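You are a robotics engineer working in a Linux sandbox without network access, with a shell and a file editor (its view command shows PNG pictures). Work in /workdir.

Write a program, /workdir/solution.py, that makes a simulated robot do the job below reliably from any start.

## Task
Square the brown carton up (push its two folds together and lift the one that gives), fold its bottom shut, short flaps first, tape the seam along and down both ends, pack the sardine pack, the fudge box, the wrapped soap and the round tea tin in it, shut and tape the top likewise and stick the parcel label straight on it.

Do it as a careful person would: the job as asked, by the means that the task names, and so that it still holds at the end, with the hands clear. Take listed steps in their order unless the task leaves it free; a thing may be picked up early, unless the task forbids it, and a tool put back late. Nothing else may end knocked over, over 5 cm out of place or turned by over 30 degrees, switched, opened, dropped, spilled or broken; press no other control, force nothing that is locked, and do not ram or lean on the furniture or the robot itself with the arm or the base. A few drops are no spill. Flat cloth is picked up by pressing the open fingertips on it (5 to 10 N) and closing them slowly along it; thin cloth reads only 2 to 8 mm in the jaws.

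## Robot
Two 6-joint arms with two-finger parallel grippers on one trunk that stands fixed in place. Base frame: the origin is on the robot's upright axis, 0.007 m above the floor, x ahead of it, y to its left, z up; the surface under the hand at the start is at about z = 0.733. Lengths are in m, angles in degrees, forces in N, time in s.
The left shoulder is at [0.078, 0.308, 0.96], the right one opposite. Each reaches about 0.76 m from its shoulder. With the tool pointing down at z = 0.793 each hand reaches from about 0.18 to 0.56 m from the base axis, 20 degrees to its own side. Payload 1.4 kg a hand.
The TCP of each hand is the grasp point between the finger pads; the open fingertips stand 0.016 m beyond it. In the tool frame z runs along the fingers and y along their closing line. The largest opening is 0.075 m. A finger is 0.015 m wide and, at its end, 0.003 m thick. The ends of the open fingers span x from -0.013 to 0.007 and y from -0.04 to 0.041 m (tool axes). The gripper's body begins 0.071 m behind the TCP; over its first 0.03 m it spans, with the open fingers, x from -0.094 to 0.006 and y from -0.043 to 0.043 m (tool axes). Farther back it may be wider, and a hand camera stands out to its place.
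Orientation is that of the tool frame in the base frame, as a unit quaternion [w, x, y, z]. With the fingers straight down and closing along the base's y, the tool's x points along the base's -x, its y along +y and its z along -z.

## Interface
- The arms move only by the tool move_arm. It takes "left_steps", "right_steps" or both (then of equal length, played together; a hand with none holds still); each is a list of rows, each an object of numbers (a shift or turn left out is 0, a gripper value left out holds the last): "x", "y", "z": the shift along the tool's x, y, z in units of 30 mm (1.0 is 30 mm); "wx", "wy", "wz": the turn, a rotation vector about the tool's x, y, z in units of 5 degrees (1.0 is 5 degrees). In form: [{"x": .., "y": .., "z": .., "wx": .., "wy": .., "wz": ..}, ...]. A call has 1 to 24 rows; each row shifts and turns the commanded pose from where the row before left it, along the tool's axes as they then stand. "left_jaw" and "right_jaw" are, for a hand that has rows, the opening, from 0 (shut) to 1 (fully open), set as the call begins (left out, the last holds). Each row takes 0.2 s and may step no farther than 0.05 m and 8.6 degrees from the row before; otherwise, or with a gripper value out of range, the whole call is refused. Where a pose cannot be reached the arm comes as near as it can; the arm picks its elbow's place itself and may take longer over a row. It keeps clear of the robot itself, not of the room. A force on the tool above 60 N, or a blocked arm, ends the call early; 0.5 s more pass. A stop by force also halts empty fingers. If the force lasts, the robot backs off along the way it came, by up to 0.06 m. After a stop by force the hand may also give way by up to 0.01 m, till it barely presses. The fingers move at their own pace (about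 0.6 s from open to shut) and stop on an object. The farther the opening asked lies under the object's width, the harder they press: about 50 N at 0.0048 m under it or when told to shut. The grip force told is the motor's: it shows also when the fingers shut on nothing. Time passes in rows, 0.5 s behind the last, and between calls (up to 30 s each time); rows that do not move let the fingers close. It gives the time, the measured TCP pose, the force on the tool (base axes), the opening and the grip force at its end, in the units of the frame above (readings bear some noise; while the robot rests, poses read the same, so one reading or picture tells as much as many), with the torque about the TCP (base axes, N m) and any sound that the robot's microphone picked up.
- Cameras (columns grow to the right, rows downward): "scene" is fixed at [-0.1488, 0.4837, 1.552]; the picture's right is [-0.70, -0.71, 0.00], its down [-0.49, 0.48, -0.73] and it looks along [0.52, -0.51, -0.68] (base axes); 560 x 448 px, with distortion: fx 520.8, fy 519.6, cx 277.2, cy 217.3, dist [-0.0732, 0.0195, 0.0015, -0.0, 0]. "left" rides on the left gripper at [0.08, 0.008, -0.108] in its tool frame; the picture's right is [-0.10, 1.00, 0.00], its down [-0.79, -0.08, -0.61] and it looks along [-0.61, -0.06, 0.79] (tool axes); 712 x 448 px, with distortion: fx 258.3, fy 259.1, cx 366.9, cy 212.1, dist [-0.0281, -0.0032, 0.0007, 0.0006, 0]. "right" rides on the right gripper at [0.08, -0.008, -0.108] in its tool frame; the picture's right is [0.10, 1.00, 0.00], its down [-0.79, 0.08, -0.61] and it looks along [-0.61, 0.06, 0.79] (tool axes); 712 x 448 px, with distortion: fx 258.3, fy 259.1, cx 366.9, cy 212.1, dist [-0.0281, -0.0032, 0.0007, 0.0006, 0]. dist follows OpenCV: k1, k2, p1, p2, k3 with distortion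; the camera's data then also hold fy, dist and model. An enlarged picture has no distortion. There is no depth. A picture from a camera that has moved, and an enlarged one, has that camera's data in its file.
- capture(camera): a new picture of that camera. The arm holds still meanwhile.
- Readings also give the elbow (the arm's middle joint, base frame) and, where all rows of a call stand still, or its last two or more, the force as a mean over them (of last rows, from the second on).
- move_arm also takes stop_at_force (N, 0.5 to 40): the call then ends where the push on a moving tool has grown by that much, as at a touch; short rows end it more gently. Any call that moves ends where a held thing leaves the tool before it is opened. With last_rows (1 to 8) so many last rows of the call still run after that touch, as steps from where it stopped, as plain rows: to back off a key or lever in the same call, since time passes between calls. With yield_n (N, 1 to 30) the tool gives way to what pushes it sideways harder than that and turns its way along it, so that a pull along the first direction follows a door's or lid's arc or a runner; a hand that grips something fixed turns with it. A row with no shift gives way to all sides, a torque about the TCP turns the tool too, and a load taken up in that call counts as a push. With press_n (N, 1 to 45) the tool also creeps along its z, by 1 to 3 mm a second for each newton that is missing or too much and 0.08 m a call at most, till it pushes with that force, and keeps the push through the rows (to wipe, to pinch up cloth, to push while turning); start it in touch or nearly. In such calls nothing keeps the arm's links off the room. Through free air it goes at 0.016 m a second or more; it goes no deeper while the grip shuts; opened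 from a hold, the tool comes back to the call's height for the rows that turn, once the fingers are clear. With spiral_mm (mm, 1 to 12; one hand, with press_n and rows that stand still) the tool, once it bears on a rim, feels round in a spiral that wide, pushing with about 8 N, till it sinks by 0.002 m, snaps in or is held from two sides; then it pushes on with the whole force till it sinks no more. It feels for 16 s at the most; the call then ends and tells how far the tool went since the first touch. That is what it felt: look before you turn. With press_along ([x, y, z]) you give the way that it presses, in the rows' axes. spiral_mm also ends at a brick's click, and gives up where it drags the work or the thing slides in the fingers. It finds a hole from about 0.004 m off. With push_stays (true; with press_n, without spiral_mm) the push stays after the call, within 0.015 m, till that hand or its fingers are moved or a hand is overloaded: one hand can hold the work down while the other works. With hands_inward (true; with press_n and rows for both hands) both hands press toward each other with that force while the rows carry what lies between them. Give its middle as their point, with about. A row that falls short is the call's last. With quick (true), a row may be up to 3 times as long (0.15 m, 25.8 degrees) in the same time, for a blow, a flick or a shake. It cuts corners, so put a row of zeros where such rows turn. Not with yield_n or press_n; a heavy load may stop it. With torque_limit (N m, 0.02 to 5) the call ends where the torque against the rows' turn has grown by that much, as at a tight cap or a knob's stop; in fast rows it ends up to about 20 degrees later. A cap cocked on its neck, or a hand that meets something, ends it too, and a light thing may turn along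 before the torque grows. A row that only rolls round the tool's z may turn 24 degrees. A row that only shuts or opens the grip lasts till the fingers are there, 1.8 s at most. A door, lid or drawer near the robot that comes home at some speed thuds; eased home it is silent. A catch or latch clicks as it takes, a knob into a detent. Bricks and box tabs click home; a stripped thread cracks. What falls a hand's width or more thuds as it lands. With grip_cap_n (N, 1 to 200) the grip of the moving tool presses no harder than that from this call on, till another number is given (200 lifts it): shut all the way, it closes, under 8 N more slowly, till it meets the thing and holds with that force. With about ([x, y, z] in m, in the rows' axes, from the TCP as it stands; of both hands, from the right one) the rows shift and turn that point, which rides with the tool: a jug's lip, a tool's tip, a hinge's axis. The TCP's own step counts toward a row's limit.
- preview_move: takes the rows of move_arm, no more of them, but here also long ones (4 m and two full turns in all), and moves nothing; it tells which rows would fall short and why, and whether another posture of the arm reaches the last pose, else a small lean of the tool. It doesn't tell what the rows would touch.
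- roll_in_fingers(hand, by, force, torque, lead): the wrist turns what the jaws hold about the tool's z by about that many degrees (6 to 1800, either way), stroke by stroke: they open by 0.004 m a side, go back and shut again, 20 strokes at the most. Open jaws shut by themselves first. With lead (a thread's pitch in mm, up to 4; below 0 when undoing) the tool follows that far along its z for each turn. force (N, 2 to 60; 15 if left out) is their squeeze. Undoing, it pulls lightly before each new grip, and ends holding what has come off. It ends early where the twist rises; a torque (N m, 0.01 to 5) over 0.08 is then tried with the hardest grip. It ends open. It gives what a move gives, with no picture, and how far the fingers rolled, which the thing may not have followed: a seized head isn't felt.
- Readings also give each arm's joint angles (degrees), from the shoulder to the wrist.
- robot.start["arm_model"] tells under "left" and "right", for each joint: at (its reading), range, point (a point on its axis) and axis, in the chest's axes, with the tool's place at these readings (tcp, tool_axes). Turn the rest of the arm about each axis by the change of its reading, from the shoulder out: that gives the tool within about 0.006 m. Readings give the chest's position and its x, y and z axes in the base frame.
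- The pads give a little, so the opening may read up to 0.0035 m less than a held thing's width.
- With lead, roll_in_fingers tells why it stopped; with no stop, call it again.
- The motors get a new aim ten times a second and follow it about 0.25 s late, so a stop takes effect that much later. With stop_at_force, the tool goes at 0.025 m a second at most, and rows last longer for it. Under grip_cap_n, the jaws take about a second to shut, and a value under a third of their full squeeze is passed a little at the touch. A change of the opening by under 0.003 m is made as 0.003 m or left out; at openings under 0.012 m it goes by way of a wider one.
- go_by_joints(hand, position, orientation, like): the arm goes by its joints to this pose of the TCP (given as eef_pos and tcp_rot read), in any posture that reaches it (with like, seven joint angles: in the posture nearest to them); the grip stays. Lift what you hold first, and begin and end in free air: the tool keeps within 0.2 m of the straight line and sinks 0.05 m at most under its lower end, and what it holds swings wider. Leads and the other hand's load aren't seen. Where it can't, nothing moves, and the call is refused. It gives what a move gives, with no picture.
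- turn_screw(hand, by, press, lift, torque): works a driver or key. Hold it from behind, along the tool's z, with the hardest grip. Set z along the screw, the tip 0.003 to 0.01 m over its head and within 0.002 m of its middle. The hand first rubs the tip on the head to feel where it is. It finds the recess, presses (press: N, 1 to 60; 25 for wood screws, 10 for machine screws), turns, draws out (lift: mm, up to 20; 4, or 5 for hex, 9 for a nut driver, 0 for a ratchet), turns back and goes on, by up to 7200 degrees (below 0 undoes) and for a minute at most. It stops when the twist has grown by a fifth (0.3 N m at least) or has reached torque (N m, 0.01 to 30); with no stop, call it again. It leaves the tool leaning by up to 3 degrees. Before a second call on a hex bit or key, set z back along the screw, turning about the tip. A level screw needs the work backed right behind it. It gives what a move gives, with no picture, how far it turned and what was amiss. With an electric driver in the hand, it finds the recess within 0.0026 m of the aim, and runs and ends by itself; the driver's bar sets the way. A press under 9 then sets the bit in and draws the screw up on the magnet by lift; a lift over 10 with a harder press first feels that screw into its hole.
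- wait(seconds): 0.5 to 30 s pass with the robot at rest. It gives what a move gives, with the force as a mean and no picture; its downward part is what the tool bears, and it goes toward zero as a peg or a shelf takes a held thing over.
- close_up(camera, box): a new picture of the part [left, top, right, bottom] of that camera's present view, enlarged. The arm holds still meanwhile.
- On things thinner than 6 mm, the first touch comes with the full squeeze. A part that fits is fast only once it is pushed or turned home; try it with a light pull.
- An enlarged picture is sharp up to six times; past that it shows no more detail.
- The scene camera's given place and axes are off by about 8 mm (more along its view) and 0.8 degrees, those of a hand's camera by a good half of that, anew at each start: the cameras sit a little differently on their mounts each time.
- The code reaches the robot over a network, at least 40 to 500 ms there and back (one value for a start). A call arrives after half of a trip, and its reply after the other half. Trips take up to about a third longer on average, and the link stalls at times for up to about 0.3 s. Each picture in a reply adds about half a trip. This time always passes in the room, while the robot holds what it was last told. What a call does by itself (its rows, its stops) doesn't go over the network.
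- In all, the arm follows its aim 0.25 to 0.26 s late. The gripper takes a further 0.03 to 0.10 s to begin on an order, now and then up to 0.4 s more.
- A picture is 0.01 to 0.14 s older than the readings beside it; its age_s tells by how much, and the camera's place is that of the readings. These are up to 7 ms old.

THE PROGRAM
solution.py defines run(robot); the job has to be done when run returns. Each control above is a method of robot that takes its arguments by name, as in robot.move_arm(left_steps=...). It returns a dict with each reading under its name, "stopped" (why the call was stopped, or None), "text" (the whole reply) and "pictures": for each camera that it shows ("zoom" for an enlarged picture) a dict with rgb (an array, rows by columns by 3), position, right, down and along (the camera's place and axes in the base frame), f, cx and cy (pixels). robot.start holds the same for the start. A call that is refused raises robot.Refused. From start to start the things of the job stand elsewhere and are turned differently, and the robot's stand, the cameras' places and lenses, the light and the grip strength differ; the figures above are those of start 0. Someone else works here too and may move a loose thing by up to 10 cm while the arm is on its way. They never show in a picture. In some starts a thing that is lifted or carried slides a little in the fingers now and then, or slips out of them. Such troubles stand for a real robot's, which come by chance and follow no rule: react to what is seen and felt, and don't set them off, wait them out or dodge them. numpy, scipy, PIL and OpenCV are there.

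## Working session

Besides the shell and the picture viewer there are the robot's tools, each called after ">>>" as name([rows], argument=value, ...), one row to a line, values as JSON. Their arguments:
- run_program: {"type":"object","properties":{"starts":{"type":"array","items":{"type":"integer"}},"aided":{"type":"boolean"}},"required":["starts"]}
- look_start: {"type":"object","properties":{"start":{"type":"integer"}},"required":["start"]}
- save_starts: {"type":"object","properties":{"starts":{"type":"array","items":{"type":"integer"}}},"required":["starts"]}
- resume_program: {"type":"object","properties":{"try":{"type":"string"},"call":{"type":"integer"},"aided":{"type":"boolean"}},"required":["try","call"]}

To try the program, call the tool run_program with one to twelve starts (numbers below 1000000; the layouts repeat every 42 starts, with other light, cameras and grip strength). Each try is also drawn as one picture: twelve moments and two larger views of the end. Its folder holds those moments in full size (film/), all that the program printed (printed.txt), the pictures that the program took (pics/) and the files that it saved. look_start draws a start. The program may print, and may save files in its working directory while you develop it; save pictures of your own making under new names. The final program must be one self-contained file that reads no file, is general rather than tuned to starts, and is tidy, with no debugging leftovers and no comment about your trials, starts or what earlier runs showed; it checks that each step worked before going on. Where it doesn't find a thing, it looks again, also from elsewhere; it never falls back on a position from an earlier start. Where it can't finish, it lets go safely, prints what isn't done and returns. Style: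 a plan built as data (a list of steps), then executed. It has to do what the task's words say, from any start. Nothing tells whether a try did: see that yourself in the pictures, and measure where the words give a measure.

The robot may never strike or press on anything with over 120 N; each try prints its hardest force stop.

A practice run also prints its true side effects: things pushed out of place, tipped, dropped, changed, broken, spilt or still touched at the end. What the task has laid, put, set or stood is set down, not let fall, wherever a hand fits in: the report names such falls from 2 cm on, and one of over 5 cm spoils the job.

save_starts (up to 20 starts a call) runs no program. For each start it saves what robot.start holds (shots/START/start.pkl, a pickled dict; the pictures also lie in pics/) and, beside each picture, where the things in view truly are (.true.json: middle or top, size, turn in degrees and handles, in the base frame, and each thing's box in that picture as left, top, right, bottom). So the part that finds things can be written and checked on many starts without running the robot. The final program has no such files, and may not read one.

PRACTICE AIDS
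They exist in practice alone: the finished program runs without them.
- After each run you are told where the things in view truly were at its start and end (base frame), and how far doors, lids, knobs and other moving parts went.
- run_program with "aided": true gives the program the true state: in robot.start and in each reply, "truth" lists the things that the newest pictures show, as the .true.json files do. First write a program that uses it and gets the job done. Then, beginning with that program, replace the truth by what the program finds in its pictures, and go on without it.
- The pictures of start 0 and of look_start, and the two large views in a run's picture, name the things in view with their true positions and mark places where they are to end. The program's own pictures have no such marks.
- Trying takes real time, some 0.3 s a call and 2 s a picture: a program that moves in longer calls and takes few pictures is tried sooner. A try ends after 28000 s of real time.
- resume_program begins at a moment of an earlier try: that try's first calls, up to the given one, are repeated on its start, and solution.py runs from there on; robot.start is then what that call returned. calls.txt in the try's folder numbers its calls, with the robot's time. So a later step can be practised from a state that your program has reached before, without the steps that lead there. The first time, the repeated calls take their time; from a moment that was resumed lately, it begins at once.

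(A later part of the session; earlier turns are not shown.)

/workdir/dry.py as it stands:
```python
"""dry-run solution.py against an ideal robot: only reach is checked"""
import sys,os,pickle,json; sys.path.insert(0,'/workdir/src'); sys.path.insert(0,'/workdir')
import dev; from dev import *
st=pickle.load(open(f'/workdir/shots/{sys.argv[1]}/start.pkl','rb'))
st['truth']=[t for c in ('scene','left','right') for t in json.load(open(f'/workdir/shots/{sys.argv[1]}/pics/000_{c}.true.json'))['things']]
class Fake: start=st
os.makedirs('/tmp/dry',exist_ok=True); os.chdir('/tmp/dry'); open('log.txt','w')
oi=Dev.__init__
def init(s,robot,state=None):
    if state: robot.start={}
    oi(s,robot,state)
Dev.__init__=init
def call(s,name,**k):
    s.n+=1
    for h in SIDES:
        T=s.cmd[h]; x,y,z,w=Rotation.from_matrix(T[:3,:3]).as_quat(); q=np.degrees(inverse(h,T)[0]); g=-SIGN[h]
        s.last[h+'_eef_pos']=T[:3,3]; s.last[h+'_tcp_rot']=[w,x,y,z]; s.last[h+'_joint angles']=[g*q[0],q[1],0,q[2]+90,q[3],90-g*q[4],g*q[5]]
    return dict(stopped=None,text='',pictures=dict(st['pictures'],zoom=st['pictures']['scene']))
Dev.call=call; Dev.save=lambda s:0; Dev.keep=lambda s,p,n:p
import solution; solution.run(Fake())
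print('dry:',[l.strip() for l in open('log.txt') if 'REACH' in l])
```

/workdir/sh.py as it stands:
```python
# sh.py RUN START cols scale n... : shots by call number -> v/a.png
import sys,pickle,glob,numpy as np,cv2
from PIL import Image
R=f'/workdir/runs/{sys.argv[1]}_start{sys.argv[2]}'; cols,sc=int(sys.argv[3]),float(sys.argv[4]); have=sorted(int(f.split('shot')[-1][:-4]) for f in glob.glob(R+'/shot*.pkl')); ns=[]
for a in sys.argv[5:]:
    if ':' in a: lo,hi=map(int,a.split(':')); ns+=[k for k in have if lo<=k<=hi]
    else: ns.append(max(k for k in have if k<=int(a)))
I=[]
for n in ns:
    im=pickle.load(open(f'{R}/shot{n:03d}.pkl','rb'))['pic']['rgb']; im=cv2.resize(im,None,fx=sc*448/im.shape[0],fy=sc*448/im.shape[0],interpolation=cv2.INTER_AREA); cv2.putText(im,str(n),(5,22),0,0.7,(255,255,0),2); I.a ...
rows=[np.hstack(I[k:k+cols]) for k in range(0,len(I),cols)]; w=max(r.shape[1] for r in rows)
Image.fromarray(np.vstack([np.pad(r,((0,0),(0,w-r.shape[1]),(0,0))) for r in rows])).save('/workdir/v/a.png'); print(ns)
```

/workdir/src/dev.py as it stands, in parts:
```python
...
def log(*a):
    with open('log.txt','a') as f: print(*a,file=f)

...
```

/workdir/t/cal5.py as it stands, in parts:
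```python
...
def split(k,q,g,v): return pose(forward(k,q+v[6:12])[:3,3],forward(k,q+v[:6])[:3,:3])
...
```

```bash
cd /workdir; cat p/models.py; cat p/survey.py
```

```text
from sight import *

# ---------------------------------------------------------------- the things' shapes

# A thing's form is the list of values that its shape takes besides its pose.
Thing = namedtuple("Thing", "pose form", defaults=((),))

# The carton's frame rides on its front wall: origin in the middle of the squared carton, x along the seam,
# z towards its top. Its form is the corner's angle and those of its eight flaps, inward from straight.
LENGTH, WIDTH, HEIGHT, FLAP, CARD = 0.244, 0.174, 0.101, 0.085, 0.004
WALLS = ("left", "back", "right", "front")
SHORT, LONG = WALLS[::2], WALLS[1::2]
ENDS = {"top": 1, "bottom": -1}
HINGES = ["corner"] + [(wall, end) for end in ENDS for wall in WALLS]

# Colour, usual half sizes and number of sides.
GOODS = {"sardine pack": ("yellow", (0.052, 0.028, 0.0135), 4), "fudge box": ("purple", (0.05, 0.024, 0.018), 4),
         "wrapped soap": ("pink", (0.0385, 0.0245, 0.014), 4), "tea tin": ("green", (0.0255, 0.0255, 0.0195), 24)}

# The tape gun's frame: origin in the roller, x away from the handle, y towards the roll.
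ROLL, HANDLE, GUN_MIDDLE, ROLLER = np.array([-0.1073, 0.0578, 0.002]), np.array([-0.23, 0.031, 0]), np.array([-0.115, 0.045, 0]), 0.013

# The label's frame: x from its free end towards the feeder's back. Its form is the angle by which it droops beyond the free end.
LABEL, LABEL_CREASE, FEEDER_HEIGHT = (0.057, 0.038, 0.0003), -0.015 * X, 0.0745


def carton_plates(carton):
    """Walls and flaps, each with x along the crease, y outward and z away from the middle or the crease."""
    B, form = carton
    turns = rot(Z, np.array([-form[0], 0, 180 - form[0], 180]))
    along, across = (LENGTH - CARD) * X / 2, (WIDTH - CARD) * turns[2, :, 0] / 2
    walls = B @ pose(np.array([along, across, -along, -across]) + across - (WIDTH - CARD) * Y / 2, turns) @ pose(CARD / 2 * Y)
    halves, rims = np.tile([WIDTH - CARD, LENGTH - CARD], 2) / 2, np.tile([HEIGHT / 2 - 0.0035, HEIGHT / 2], 2)
    plates = {wall: Solid(W, (half, CARD / 2, rim), "card") for wall, W, half, rim in zip(WALLS, walls, halves, rims)}
    for (end, s), angles in zip(ENDS.items(), np.reshape(form[1:], (2, 4))):
        poses = walls @ np.diag([s, 1, s, 1]) @ pose(rims[:, None] * Z, rot(X, angles)) @ pose(FLAP / 2 * Z)
        plates.update({(wall, end): Solid(F, (half - 0.002, CARD / 2, FLAP / 2), "card") for wall, F, half in zip(WALLS, poses, halves)})
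    return plates


def angle(carton, hinge):
    return carton.form[HINGES.index(hinge)]


def flap_angles(carton, walls, end):
    return np.array([angle(carton, (wall, end)) for wall in walls])


def bent(carton, angles):
    """The carton with other angles at some hinges."""
    return carton._replace(form=np.array([angles.get(hinge, now) for hinge, now in zip(HINGES, carton.form)], float))


def shape(name, thing):
    """The solids that make up a thing."""
    if name == "carton":
        return list(carton_plates(thing).values())
    if name in GOODS:
        colour, half, sides = GOODS[name]
        return [Solid(thing.pose @ pose((thing.form[0] - 1) * half[2] * Z), np.multiply(half, thing.form[0]), colour, sides)]
    if name == "label":
        return [Solid(thing.pose @ pose(LABEL_CREASE, rot(Y, droop)) @ pose(half * X), (abs(half), *LABEL[1:]), "white")
                for half, droop in ((-0.021, 0), (0.036, thing.form[0]))]
    return moved(thing.pose, {
        "tape gun": [Solid(pose(ROLL), (0.053, 0.053, 0.024), "orange", 24), Solid(pose(ROLL), (0.0355, 0.0355, 0.026), "blue", 24),
                     Solid(pose(HANDLE), (0.0635, 0.011, 0.014), "blue"), Solid(pose([-0.022, 0.008, 0]), (0.035, 0.018, 0.027))],
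        "feeder": [Solid(pose(), LABEL, "white"), Solid(pose([0.0305, 0, -0.038]), (0.053, 0.059, 0.0365), "dark")],
        "leaflet": [Solid(turn(Y, 29.5) @ pose(0.152 * Z), (0.001, 0.212, 0.152), "white"),
                    Solid(turn(Y, 29.5) @ pose([0.045, 0, 0.14]), (0.04, 0.19, 0.13))]}[name])


def stances(name, table):
    """The ways in which a thing may lie on the table, at the base frame's axis."""
    if name == "carton":
        return [Thing(pose((table + (WIDTH + CARD) / 2) * Z, rot(X, 90)), np.array([2.0] + [0] * 8))]
    if name in GOODS:
        half = GOODS[name][1]
        return [Thing(pose((table + half[k]) * Z, R), np.ones(1)) for k, R in ((2, np.eye(3)), (1, rot(X, 90)), (0, rot(Y, 90)))]
    return [Thing(pose((table + {"tape gun": 0.029, "feeder": FEEDER_HEIGHT, "leaflet": -0.007}[name]) * Z))]


Sighting = namedtuple("Sighting", "thing score spread fit")


def refit(name, views, thing, blockers=(), shift=0.015, twist=6.0, lift=0.001, tilt=0.2, form=None, **options):
    """Fit a thing to the views, starting from where it is thought to be."""
    def placed(v):
        return Thing(pose(thing.pose[:3, 3] + v[:3], expm(np.radians(v[3:6])) @ thing.pose[:3, :3]), v[6:])

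    form = np.full(len(thing.form), 0.05) if form is None else form
    spacing = {"carton": 0.012, "leaflet": 0.025}.get(name, 0.006)
    result = fit(views, lambda v: shape(name, placed(v)), np.r_[np.zeros(6), thing.form],
                 np.r_[shift, shift, lift, tilt, tilt, twist, form], blockers, spacing, **options)
    found = placed(result.values)
    score = result.match * min(1, result.count / 30) * min(1, coverage(views, result.eyes, shape(name, found), blockers) / 0.7)
    return Sighting(found, score, result.spread, result)


def search(name, views, ways, area, blockers=(), **options):
    """The best sighting of a thing anywhere in the area."""
    yaws = np.arange(0, 180, 15) if name in GOODS else np.arange(-50, 51, 10) if name == "feeder" else np.arange(0, 360, 10)
    found = []
    for rank, way in enumerate(ways):
        for place in likely_places(views, shape(name, way), area, yaws, 2 if rank else 4):
            seen = refit(name, views, way._replace(pose=place @ way.pose), blockers, **{"twist": 10, **options})
            found.append((seen.score - 0.08 * (rank > 0), seen))
    return max(found, key=lambda f: f[0])[1]


def search_leaflet(views, table, behind, blockers):
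    """The best sighting of the leaflet's stand, which faces the robot from behind the given point."""
    way = stances("leaflet", table)[0].pose
    places = [pose([behind[0] + x, behind[1] + y, 0], rot(Z, yaw)) for x, y, yaw in grid((0.15, 0.23, 0.31, 0.39), (-0.1, 0, 0.1), (-16, 0, 16))]
    return max((refit("leaflet", views, Thing(place @ way), blockers, 0.05, 12, 0.004, spans=(45, 20, 10, 5)) for place in places),
               key=lambda seen: seen.score)
from planner import *

# ---------------------------------------------------------------- finding the things

BENCH = (0.12, 0.92, -0.95, 0.6)
SEEN = 0.3


class Surveyor(Planner):
    """Finds the things, and uses the flat carton to true up the arms and the cameras."""

    def __init__(self, robot):
        super().__init__(robot)
        self.home, self.free = {}, None

    def blockers(self, *but):
        """All that may hide something from a camera, besides the arms."""
        held = [moved(self.hand(side), shape(load.name, load.thing)) for side, load in self.load.items() if load.name not in (None, *but)]
        return sum(held, TRUNK[:1] + self.solids(*but))

    def look(self, cameras=CAMERAS, around=None):
        return [self.view(self.shoot(camera, around)) for camera in cameras]

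    def calibration_poses(self, side, middle, count):
        """Postures that see the flat carton and between them tell most about the arm's trim."""
        poses = viewpoints(side, middle, (0.3, 0.38, 0.46), (40, 52, 64, 78))
        Q, margin = self.arms[side].inverse(poses)
        Q = Q[(margin > 10) & (np.abs(Q[:, 4]) < 1.2) & (poses[:, 2, 3] > self.table + 0.16) & (poses[:, 0, 3] > 0.15)]
        Q = Q[self.cramp(side, Q, Stage(None, OPEN, self.solids(), other=self.joints(OTHER[side])), 0.05).max(-1) == 0]
        Q = Q[::len(Q) // 150 + 1]
        effects = np.array([trim_effect(Shot(side, None, {side: q}, None), self.trim) / np.repeat([0.002, 0.006], 3)[:, None] for q in Q])
        known, chosen = np.diag(TRIM_SPREAD ** -2), []
        for _ in range(count if len(Q) else 0):
            options = known + np.swapaxes(effects, 1, 2) @ effects
            n = np.argmax(np.linalg.slogdet(options)[1])
            known, effects[n] = options[n], 0
            chosen.append(Q[n])
        return chosen

    def solve_trim(self, shots):
        """Set the trim, the flat carton's pose and the table's height so that the shots agree. Gives the share that do."""
        carton, first_table = self.things["carton"], self.table
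        for spans in ((45, 20, 12, 6, 4), (12, 6, 4)):
            solids, measures = shape("carton", carton), []
            for shot in shots:
                view = self.view(shot)
                view.doubt = np.linalg.cholesky(view.doubt @ view.doubt.T + np.diag(np.repeat([0.008, 0.02], 3) ** 2))
                result = fit([view], lambda _: solids, [0], [1], self.blockers("carton"), spans=spans)
                peek("fit", "carton", [view], result.eyes, solids, result.match) if len(spans) == 3 else None  #D
                if result.match > 0.55 and result.count > 50:
                    firmness = result.grasp[0] + np.linalg.inv(view.doubt @ view.doubt.T)
                    measures.append((shot, inv(carton.pose) @ result.eyes[0], np.linalg.inv(firmness) + np.diag(np.repeat([0.001, 0.003], 3) ** 2)))
            if len(measures) < len(shots) / 2:
                return 0.0
            scales = [np.linalg.inv(np.linalg.cholesky(doubt)) for _, _, doubt in measures]

            def placed(v):
                return pose(carton.pose[:3, 3] + v[-4:-1], rot(Z, v[-1]) @ carton.pose[:3, :3])

            def misses(v):
                rows = np.array([S @ offset(trimmed_eye(shot, v), placed(v) @ eye) for S, (shot, eye, _) in zip(scales, measures)])
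                return np.r_[v[:-4] / TRIM_SPREAD, (rows / (1 + (rows ** 2).sum(1, keepdims=True) / 12) ** 0.35).ravel()]

            solution = least_squares(misses, np.r_[self.trim, np.zeros(4)], x_scale=np.r_[TRIM_SPREAD, 0.01, 0.01, 0.01, 1], ftol=1e-3)
            self.set_trim(solution.x[:-4], np.linalg.inv(solution.jac[:, :-4].T @ solution.jac[:, :-4]))
            self.table += solution.x[-2]
            self.things["carton"] = carton = carton._replace(pose=placed(solution.x))
        self.things["leaflet"] = Thing(pose((self.table - first_table) * Z) @ self.things["leaflet"].pose)
        log("trim", mm(self.trim), "table", mm(self.table), "chi", (solution.fun[len(TRIM_SPREAD):].reshape(-1, 6) ** 2).sum(1).round(), len(shots))  #D
        return ((solution.fun[len(TRIM_SPREAD):].reshape(-1, 6) ** 2).sum(1) < 12).sum() / len(shots)

    def overview(self, attempt):
        """Raise both hands, look over the bench, and give the three shots."""
        target = np.array([0.45, (-0.2, -0.35, -0.05)[attempt % 3], self.table])
        for side in SIDES:
            self.lookout(side, target, 0.55, 0.25 - 0.1 * (attempt % 2))
        shots = [self.shoot(camera) for camera in CAMERAS]
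        for shot in shots:
            self.greys[shot.camera].append(View(shot.picture, pose(), None).grey)
        return shots

    def calibrate(self, attempt):
        self.set_trim(0 * TRIM_SPREAD, np.diag(TRIM_SPREAD ** 2))
        self.things, self.aim = {}, {side: self.joints(side) for side in SIDES}
        shots = self.overview(attempt)
        views = [self.view(shot) for shot in shots]
        seen = search("carton", views, stances("carton", self.table), BENCH, self.blockers(), lift=0.008)
        peek("seen", self, "carton", views, seen)  #D
        level, B = stances("carton", self.table)[0], seen.thing.pose
        carton = level._replace(pose=pose(B[:3, 3], rot(Z, heading(B[:3, 0])) @ level.pose[:3, :3]))
        around = corners(shape("carton", carton))
        stand = search_leaflet(views, around[:, 2].min(), around.mean(0), self.blockers())
        peek("seen", self, "leaflet", views, stand)  #D
        if min(seen.score, stand.score) < SEEN:
            raise Failed("the flat carton or its leaflet is not in sight")
        self.table, self.things = around[:, 2].min(), {"carton": carton, "leaflet": stand.thing}
        shots.append(self.shoot("scene", around))
        for side in SIDES:
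            rest = self.arms[side].forward(self.aim[side])
            left = self.calibration_poses(side, around.mean(0), 8)
            while left:
                q = left.pop(int(np.argmin(np.linalg.norm(left - self.aim[side], axis=1))))
                self.go(side, self.arms[side].forward(q))
                shots.append(self.shoot(side))
                self.greys[side].append(View(shots[-1].picture, pose(), None).grey)
            self.go(side, rest)
        shots += [self.shoot("scene", around), self.shoot("left")]
        if self.solve_trim(shots) < 0.75:
            raise Failed("the pictures of the flat carton disagree")
        self.aim = {side: self.aim[side] + self.arms[side].offsets for side in SIDES}
        self.survey([self.view(shot) for shot in shots[:3] + shots[3::2]])

    def survey(self, views):
        """Find all the things, and take the part of the table that they span as the room to work in."""
        self.things["leaflet"] = refit("leaflet", views, self.things["leaflet"], self.blockers("leaflet")).thing
        for name in ("feeder", "tape gun", *GOODS):
            seen = search(name, views[:3] + views[4:-1], stances(name, self.table), BENCH, self.blockers(name))
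            seen = refit(name, views, seen.thing, self.blockers(name), spans=(12, 6, 4))
            peek("seen", self, name, views, seen)  #D
            self.things[name] = seen.thing if seen.score > SEEN else self.hunt(name)
            for view in views:
                view.shares.clear()
        self.home = dict(self.things)
        feet = corners([solid for solid in self.solids() if solid.colour])
        self.free = cv2.convexHull(feet[feet[:, 2] < self.table + 0.02, :2].astype(np.float32))[:, 0].astype(float)

    def hunt(self, name):
        """Look for a thing all over the bench, from one place after another."""
        for y in (0.1, -0.6, -0.25, 0.35):
            side = SIDES[y < 0]
            self.lookout(side, np.array([0.42, y, self.table]), 0.4, -1)
            views = self.look((side, "scene"))
            seen = search(name, views, stances(name, self.table), BENCH, self.blockers(name))
            peek("seen", self, name, views, seen)  #D
            if seen.score > SEEN:
                return seen.thing
        raise Failed(f"the {name} is nowhere in sight")
```

```bash
cd /workdir; for a in "092 10 681" "095 10 731" "095 14 428" "099 61 527"; do set -- $a; echo "== $a"; awk -v n=$3 '$1>=n-9 && $1<=n' runs/$1_start$2/read.txt | sed 's/ l \[.* r \[/ r [/' | cut -c1-120; awk -v n=$3 '$1>=n-15 && $1<=n+45' runs/$1_start$2/log.txt | grep "tape gun\|at failure\|HEARD" | cut -c1-170; done; ls runs/099_start61/film | head -20
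```

```text
== 092 10 681
668   seen tape gun 0.75/0.75 141 [647 -439 29] 41 ERR [2 -2 1] -0.7 []
672    gripped tape gun 22 22 57.9
676    held tape gun 0.562 89 [-1 -0 -0] [0 -2 0] (ERR [3 -0 3] roller [5 -3 -3])
681   HEARD (thud)
684     at failure TRUE [385 -160 137] yaw 127 roll 180 pitch 0 c 88 top [0 0 1 1] bot [89 41 89 53]
698    pick tape gun ((r 1.7))
703   seen tape gun 0.11/0.33 244 [698 -427 31] 97 ERR [63 -2 3] -24 []
706   seen tape gun 0.25/0.37 161 [616 -444 29] 117 ERR [-19 -18 1] -4.4 []
709   seen tape gun 0.21/0.31 272 [596 -452 29] 121 ERR [-39 -26 1] 0.2 []
712   seen tape gun 0.18/0.30 194 [613 -447 29] 117 ERR [-22 -21 1] -4.2 []
715   seen tape gun 0.18/0.30 196 [614 -447 29] 116 ERR [-21 -21 1] -4.6 []
715 FAILED tape the tape gun is nowhere in sight (tape:130 take_gun:49 take:105 close_look:44 hunt:137)
718     at failure TRUE [385 -160 137] yaw 127 roll 180 pitch 0 c 88 top [0 0 1 1] bot [89 41 89 53]
== 095 10 731
722 r [483 -550 768] q [-41 56 77 44 72 102] F [0 -1 3] w 46.1 0
723 r [485 -550 769] q [-41 56 77 43 72 101] F [6 -8 0] w 22.0 58
724 r [487 -551 839] q [-41 50 72 54 72 102] F [0 0 -9] w 22.0 58
731 r [527 -552 1001] q [-40 35 67 52 65 95] F [-1 0 0] w 0.0 41
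719   seen tape gun 0.74/0.74 126 [645 -439 26] 41 ERR [3 -4 -4] -1 []
723    gripped tape gun 22 22 57.9
727    held tape gun 0.595 54 [2 -0 0] [-0 2 -0] (ERR [4 0 1] roller [7 -2 7])
734     at failure TRUE [426 -188 137] yaw 131 roll 180 pitch 0 c 92 top [0 1 0 -1] bot [88 41 89 52]
748   seen tape gun 0.70/0.70 265 [673 -499 28] 41 ERR [2 -3 -1] -0.5 []
754    pick tape gun ((r 1.2))
758   seen tape gun 0.74/0.74 114 [672 -499 28] 42 ERR [2 -3 -1] -0.3 []
763    gripped tape gun 22 22 58
767    held tape gun 0.613 68 [1 0 -5] [-0 -3 0] (ERR [1 -3 5] roller [3 -4 -3])
== 095 14 428
419 r [468 -467 777] q [-35 42 104 25 70 102] F [1 -1 3] w 45.9 0
420 r [468 -467 777] q [-35 42 104 24 70 102] F [-1 0 2] w 22.2 57
421 r [474 -468 849] q [-35 33 100 36 70 103] F [-1 0 -9] w 21.9 58
428 r [510 -467 1032] q [-34 17 91 37 62 92] F [0 0 -1] w 0.0 44
416   seen tape gun 0.74/0.74 206 [629 -361 39] 42 ERR [2 -4 10] -0.9 []
420    gripped tape gun 22 22 57.1
424    held tape gun 0.713 94 [-3 -2 6] [0 -2 0] (ERR [2 1 -0] roller [3 1 1])
431     at failure TRUE [404 -194 137] yaw 127 roll -180 pitch 0 c 88 top [1 1 -0 0] bot [89 53 89 53]
446   seen tape gun 0.77/0.77 149 [629 -387 28] 60 ERR [-2 2 -2] 1.1 []
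452    pick tape gun ((r 0.7))
457   seen tape gun 0.75/0.75 156 [630 -390 28] 59 ERR [-1 -1 -1] 0.3 []
461    gripped tape gun 22 22 57.1
465    held tape gun 0.645 77 [1 -1 -1] [-0 -2 0] (ERR [-1 -1 -0] roller [-2 -3 -6])
== 099 61 527
518 r [361 -580 774] q [-56 41 104 32 73 99] F [-3 2 2] w 21.7 55
519 r [366 -583 845] q [-55 32 100 44 73 100] F [0 0 -8] w 21.7 55
526 r [464 -411 1267] q [-34 4 67 38 38 10] F [-6 4 -12] w 21.7 55
527 r [567 -396 1114] q [-27 28 66 31 24 -22] F [0 0 0] w 0.0 43
514   seen tape gun 0.68/0.68 152 [536 -499 27] 30 ERR [-1 1 0] -0.2 []
518    gripped tape gun 22 22 55.4
522    held tape gun 0.532 176 [-2 -2 1] [0 -1 -0] (ERR [1 1 1] roller [1 0 -1])
527   HEARD (thud)
530     at failure TRUE [307 -83 134] yaw 110 roll -180 pitch 0 c 90 top [2 0 -0 0] bot [88 52 88 52]
545   seen tape gun 0.56/0.56 403 [571 -229 25] 137 ERR [-6 0 -1] -0.1 []
00_0s.png
01_123s.png
02_246s.png
03_424s.png
04_555s.png
05_769s.png
06_852s.png
07_944s.png
08_988s.png
09_1017s.png
10_1044s.png
11_1097s.pngawk: fatal: cannot open file `runs/092_start10/read.txt' for reading: No such file or directory
```

```bash
cd /workdir; ls runs/099_start61/shot5[2-4]*.pkl | tr '\n' ' '; python3 sh.py 099 61 3 0.9 522 530 545
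```

```text
runs/099_start61/shot520.pkl runs/099_start61/shot521.pkl runs/099_start61/shot522.pkl runs/099_start61/shot523.pkl runs/099_start61/shot524.pkl runs/099_start61/shot525.pkl runs/099_start61/shot528.pkl runs/099_start61/shot529.pkl runs/099_start61/shot530.pkl runs/099_start61/shot540.pkl runs/099_start61/shot541.pkl runs/099_start61/shot542.pkl runs/099_start61/shot543.pkl runs/099_start61/shot544.pkl runs/099_start61/shot545.pkl runs/099_start61/shot546.pkl runs/099_start61/shot547.pkl runs/099_start61/shot548.pkl [522, 530, 545]
```

View /workdir/v/a.png

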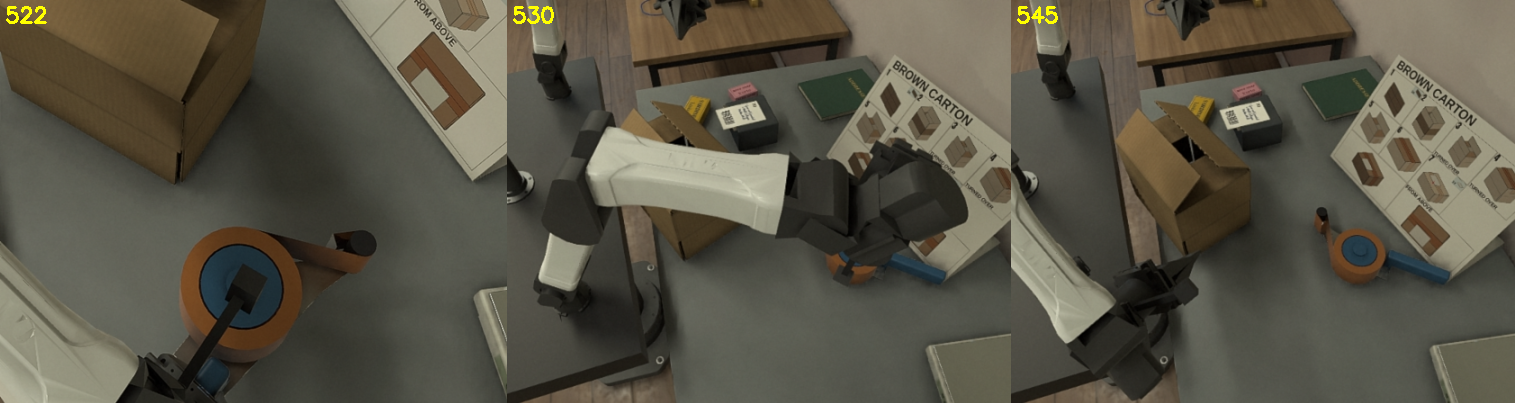

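```bash
cd /workdir; ls runs/092_start10/shot{68,69,70}*.pkl 2>/dev/null | tr '\n' ' '; python3 sh.py 092 10 3 0.9 684 702 705
```

```text
runs/092_start10/shot682.pkl runs/092_start10/shot683.pkl runs/092_start10/shot684.pkl runs/092_start10/shot693.pkl runs/092_start10/shot694.pkl runs/092_start10/shot695.pkl runs/092_start10/shot696.pkl runs/092_start10/shot697.pkl runs/092_start10/shot698.pkl runs/092_start10/shot702.pkl runs/092_start10/shot703.pkl runs/092_start10/shot705.pkl runs/092_start10/shot706.pkl runs/092_start10/shot708.pkl runs/092_start10/shot709.pkl [684, 702, 705]
```

View /workdir/v/a.png

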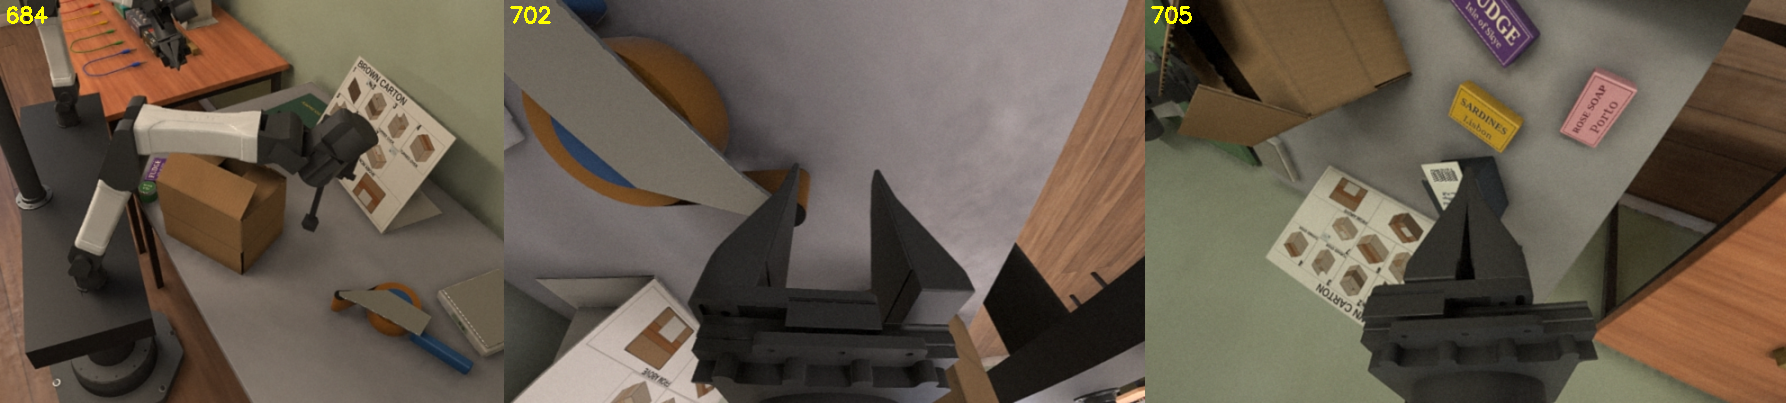

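```bash
cd /workdir; python3 - <<'EOF'
import glob,re,numpy as np
for f in sorted(glob.glob('runs/0[89]*_start*/log.txt')):
    last={};out=[]
    for l in open(f):
        m=re.match(r'(\d+)\s+seen (tape gun|feeder|sardine pack|fudge box|wrapped soap|tea tin) ([\d.]+)/\S+ \d+ \[(-?\d+) (-?\d+) (-?\d+)\].*ERR \[(-?\d+) (-?\d+)',l)
        if m:
            p=np.array([int(m[4])-int(m[7]),int(m[5])-int(m[8])])
            if m[2] in last and np.linalg.norm(p-last[m[2]])>20: out.append((int(m[1]),m[2],int(np.linalg.norm(p-last[m[2]]))))
            last[m[2]]=p
        m=re.match(r'\d+\s+(gripped|push) (tape gun|sardine pack|fudge box|wrapped soap|tea tin)',l)
        if m: last.pop(m[2],None)
    if out: print(f.split('/')[1],out)
EOF
cat t/dry.py | head -70; sed -n 1,250p p/sight.py | grep -n "^def \|^class \|    def "
```

```text
084_start6 [(79, 'sardine pack', 88)]
086_start8 [(267, 'fudge box', 20)]
090_start10 [(946, 'fudge box', 20)]
091_start6 [(49, 'tea tin', 1111)]
092_start10 [(555, 'tea tin', 20), (640, 'tea tin', 43)]
092_start9 [(643, 'fudge box', 63)]
095_start10 [(690, 'tea tin', 30)]
095_start11 [(1036, 'wrapped soap', 51)]
095_start19 [(721, 'fudge box', 86)]
096_start17 [(95, 'sardine pack', 43)]
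098_start128 [(103, 'wrapped soap', 63)]
098_start3 [(262, 'wrapped soap', 78)]
099_start48 [(49, 'tea tin', 1110)]
099_start50 [(54, 'tea tin', 85)]
from common import *
from survey import *
import copy
LAY=pickle.load(open('/workdir/t/lay.pkl','rb')); st=pickle.load(open('/workdir/shots/9/start.pkl','rb'))
def make(cls,n):
    class Fake:
        start=st; Refused=KeyError; t=0
        def move_arm(s,**k):
            s.t+=.7+.2*max([len(b) for a,b in k.items() if 'steps' in a]+[0]); r=dict(j.reply,stopped=None,text='',time=s.t)
            for h in SIDES:
                T=AS_READ[h].forward(j.aim[h]); r[h+'_eef_pos']=T[:3,3]; r[h+'_tcp_rot']=np.roll(Rotation.from_matrix(T[:3,:3]).as_quat(),1)
                if h+'_jaw' in k: r[h+'_grip_width']=max(k[h+'_jaw']*.075,getattr(j,'fake_width',.003))
            return r
        wait=move_arm
    class Dry(cls):
        def shoot(s,*a,**k): pass
        look=shoot
        def watch(s,*g,**k):
            if g: s.things['carton']=g[0]
            return s.carton
        def close_look(s,side,name): j.fake_width=2*GOODS[name][1][1] if name in GOODS else .022; return True
        def review(s): pass
        def check_held(s,side): pass
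        def pinch(s,*a): j.fake_width=.003; cls.pinch(s,*a)
    j=Dry(Fake()); j.table,j.things=copy.deepcopy(LAY[n]); j.home=dict(j.things)
    feet=corners([s for s in j.solids() if s.colour]); j.free=cv2.convexHull(feet[feet[:,2]<j.table+.02,:2].astype(np.float32))[:,0].astype(float)
    j.step_back(); return j
def from_ck(cls,path):
    j=make(cls,3)
    with open('/workdir/runs/'+path,'rb') as f: pickle.load(f); d=pickle.load(f)[0]
    j.__dict__.update(d); return j
def replay(cls,run,n,count=3):
    """A job in the state of the last checkpoint before call n, with the readings and the last pictures of call n; its real watch() is j.real_watch."""
    import harness,os,types
    ck=[f for f in sorted(glob.glob(f'/workdir/runs/{run}/ck*.pkl')) if int(f[-8:-4])<=n][-1]
    j=from_ck(cls,ck[14:]); shots=[]
    for k in range(n-count+1,n+1):
        d=pickle.load(open(f'/workdir/runs/{run}/shot{k:03d}.pkl','rb')); r=j.reply=d['last']; p=d['pic']
        cam=min(SIDES,key=lambda s:np.linalg.norm(np.array(r[s+'_eef_pos'])-p['position'])); cam=cam if np.linalg.norm(np.array(r[cam+'_eef_pos'])-p['position'])<.2 else 'scene'
        shots.append(j.snapshot(cam,p))
    j.restart(*SIDES); harness.H.T=d['T']; harness.H.job=j; j.true=harness.true_carton()
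    j.look=lambda *a,**k:[j.view(s) for s in shots]; j.real_watch=types.MethodType(cls.watch,j); return j
11:def prism(sides):
23:def cast(eye, rays, solids):
37:class View:
40:    def __init__(self, picture, eye, doubt, lumps=(), grey=None):
62:    def find_grey(self):
70:    def share(self, colour):
86:    def project(self, points, eye=None):
90:    def rays(self, pixels, eye=None):
95:def sample(image, pixels):
100:def outline(view, eye, solids, blockers, spacing):
133:def edges_near(view, pixels, way, inner, colours, span):
158:def fit(views, build, guess, spread, blockers=(), spacing=0.012, spans=(30, 12, 6, 4)):
211:def likely_places(views, solids, area, yaws, count):
240:def coverage(views, eyes, solids, blockers):
```

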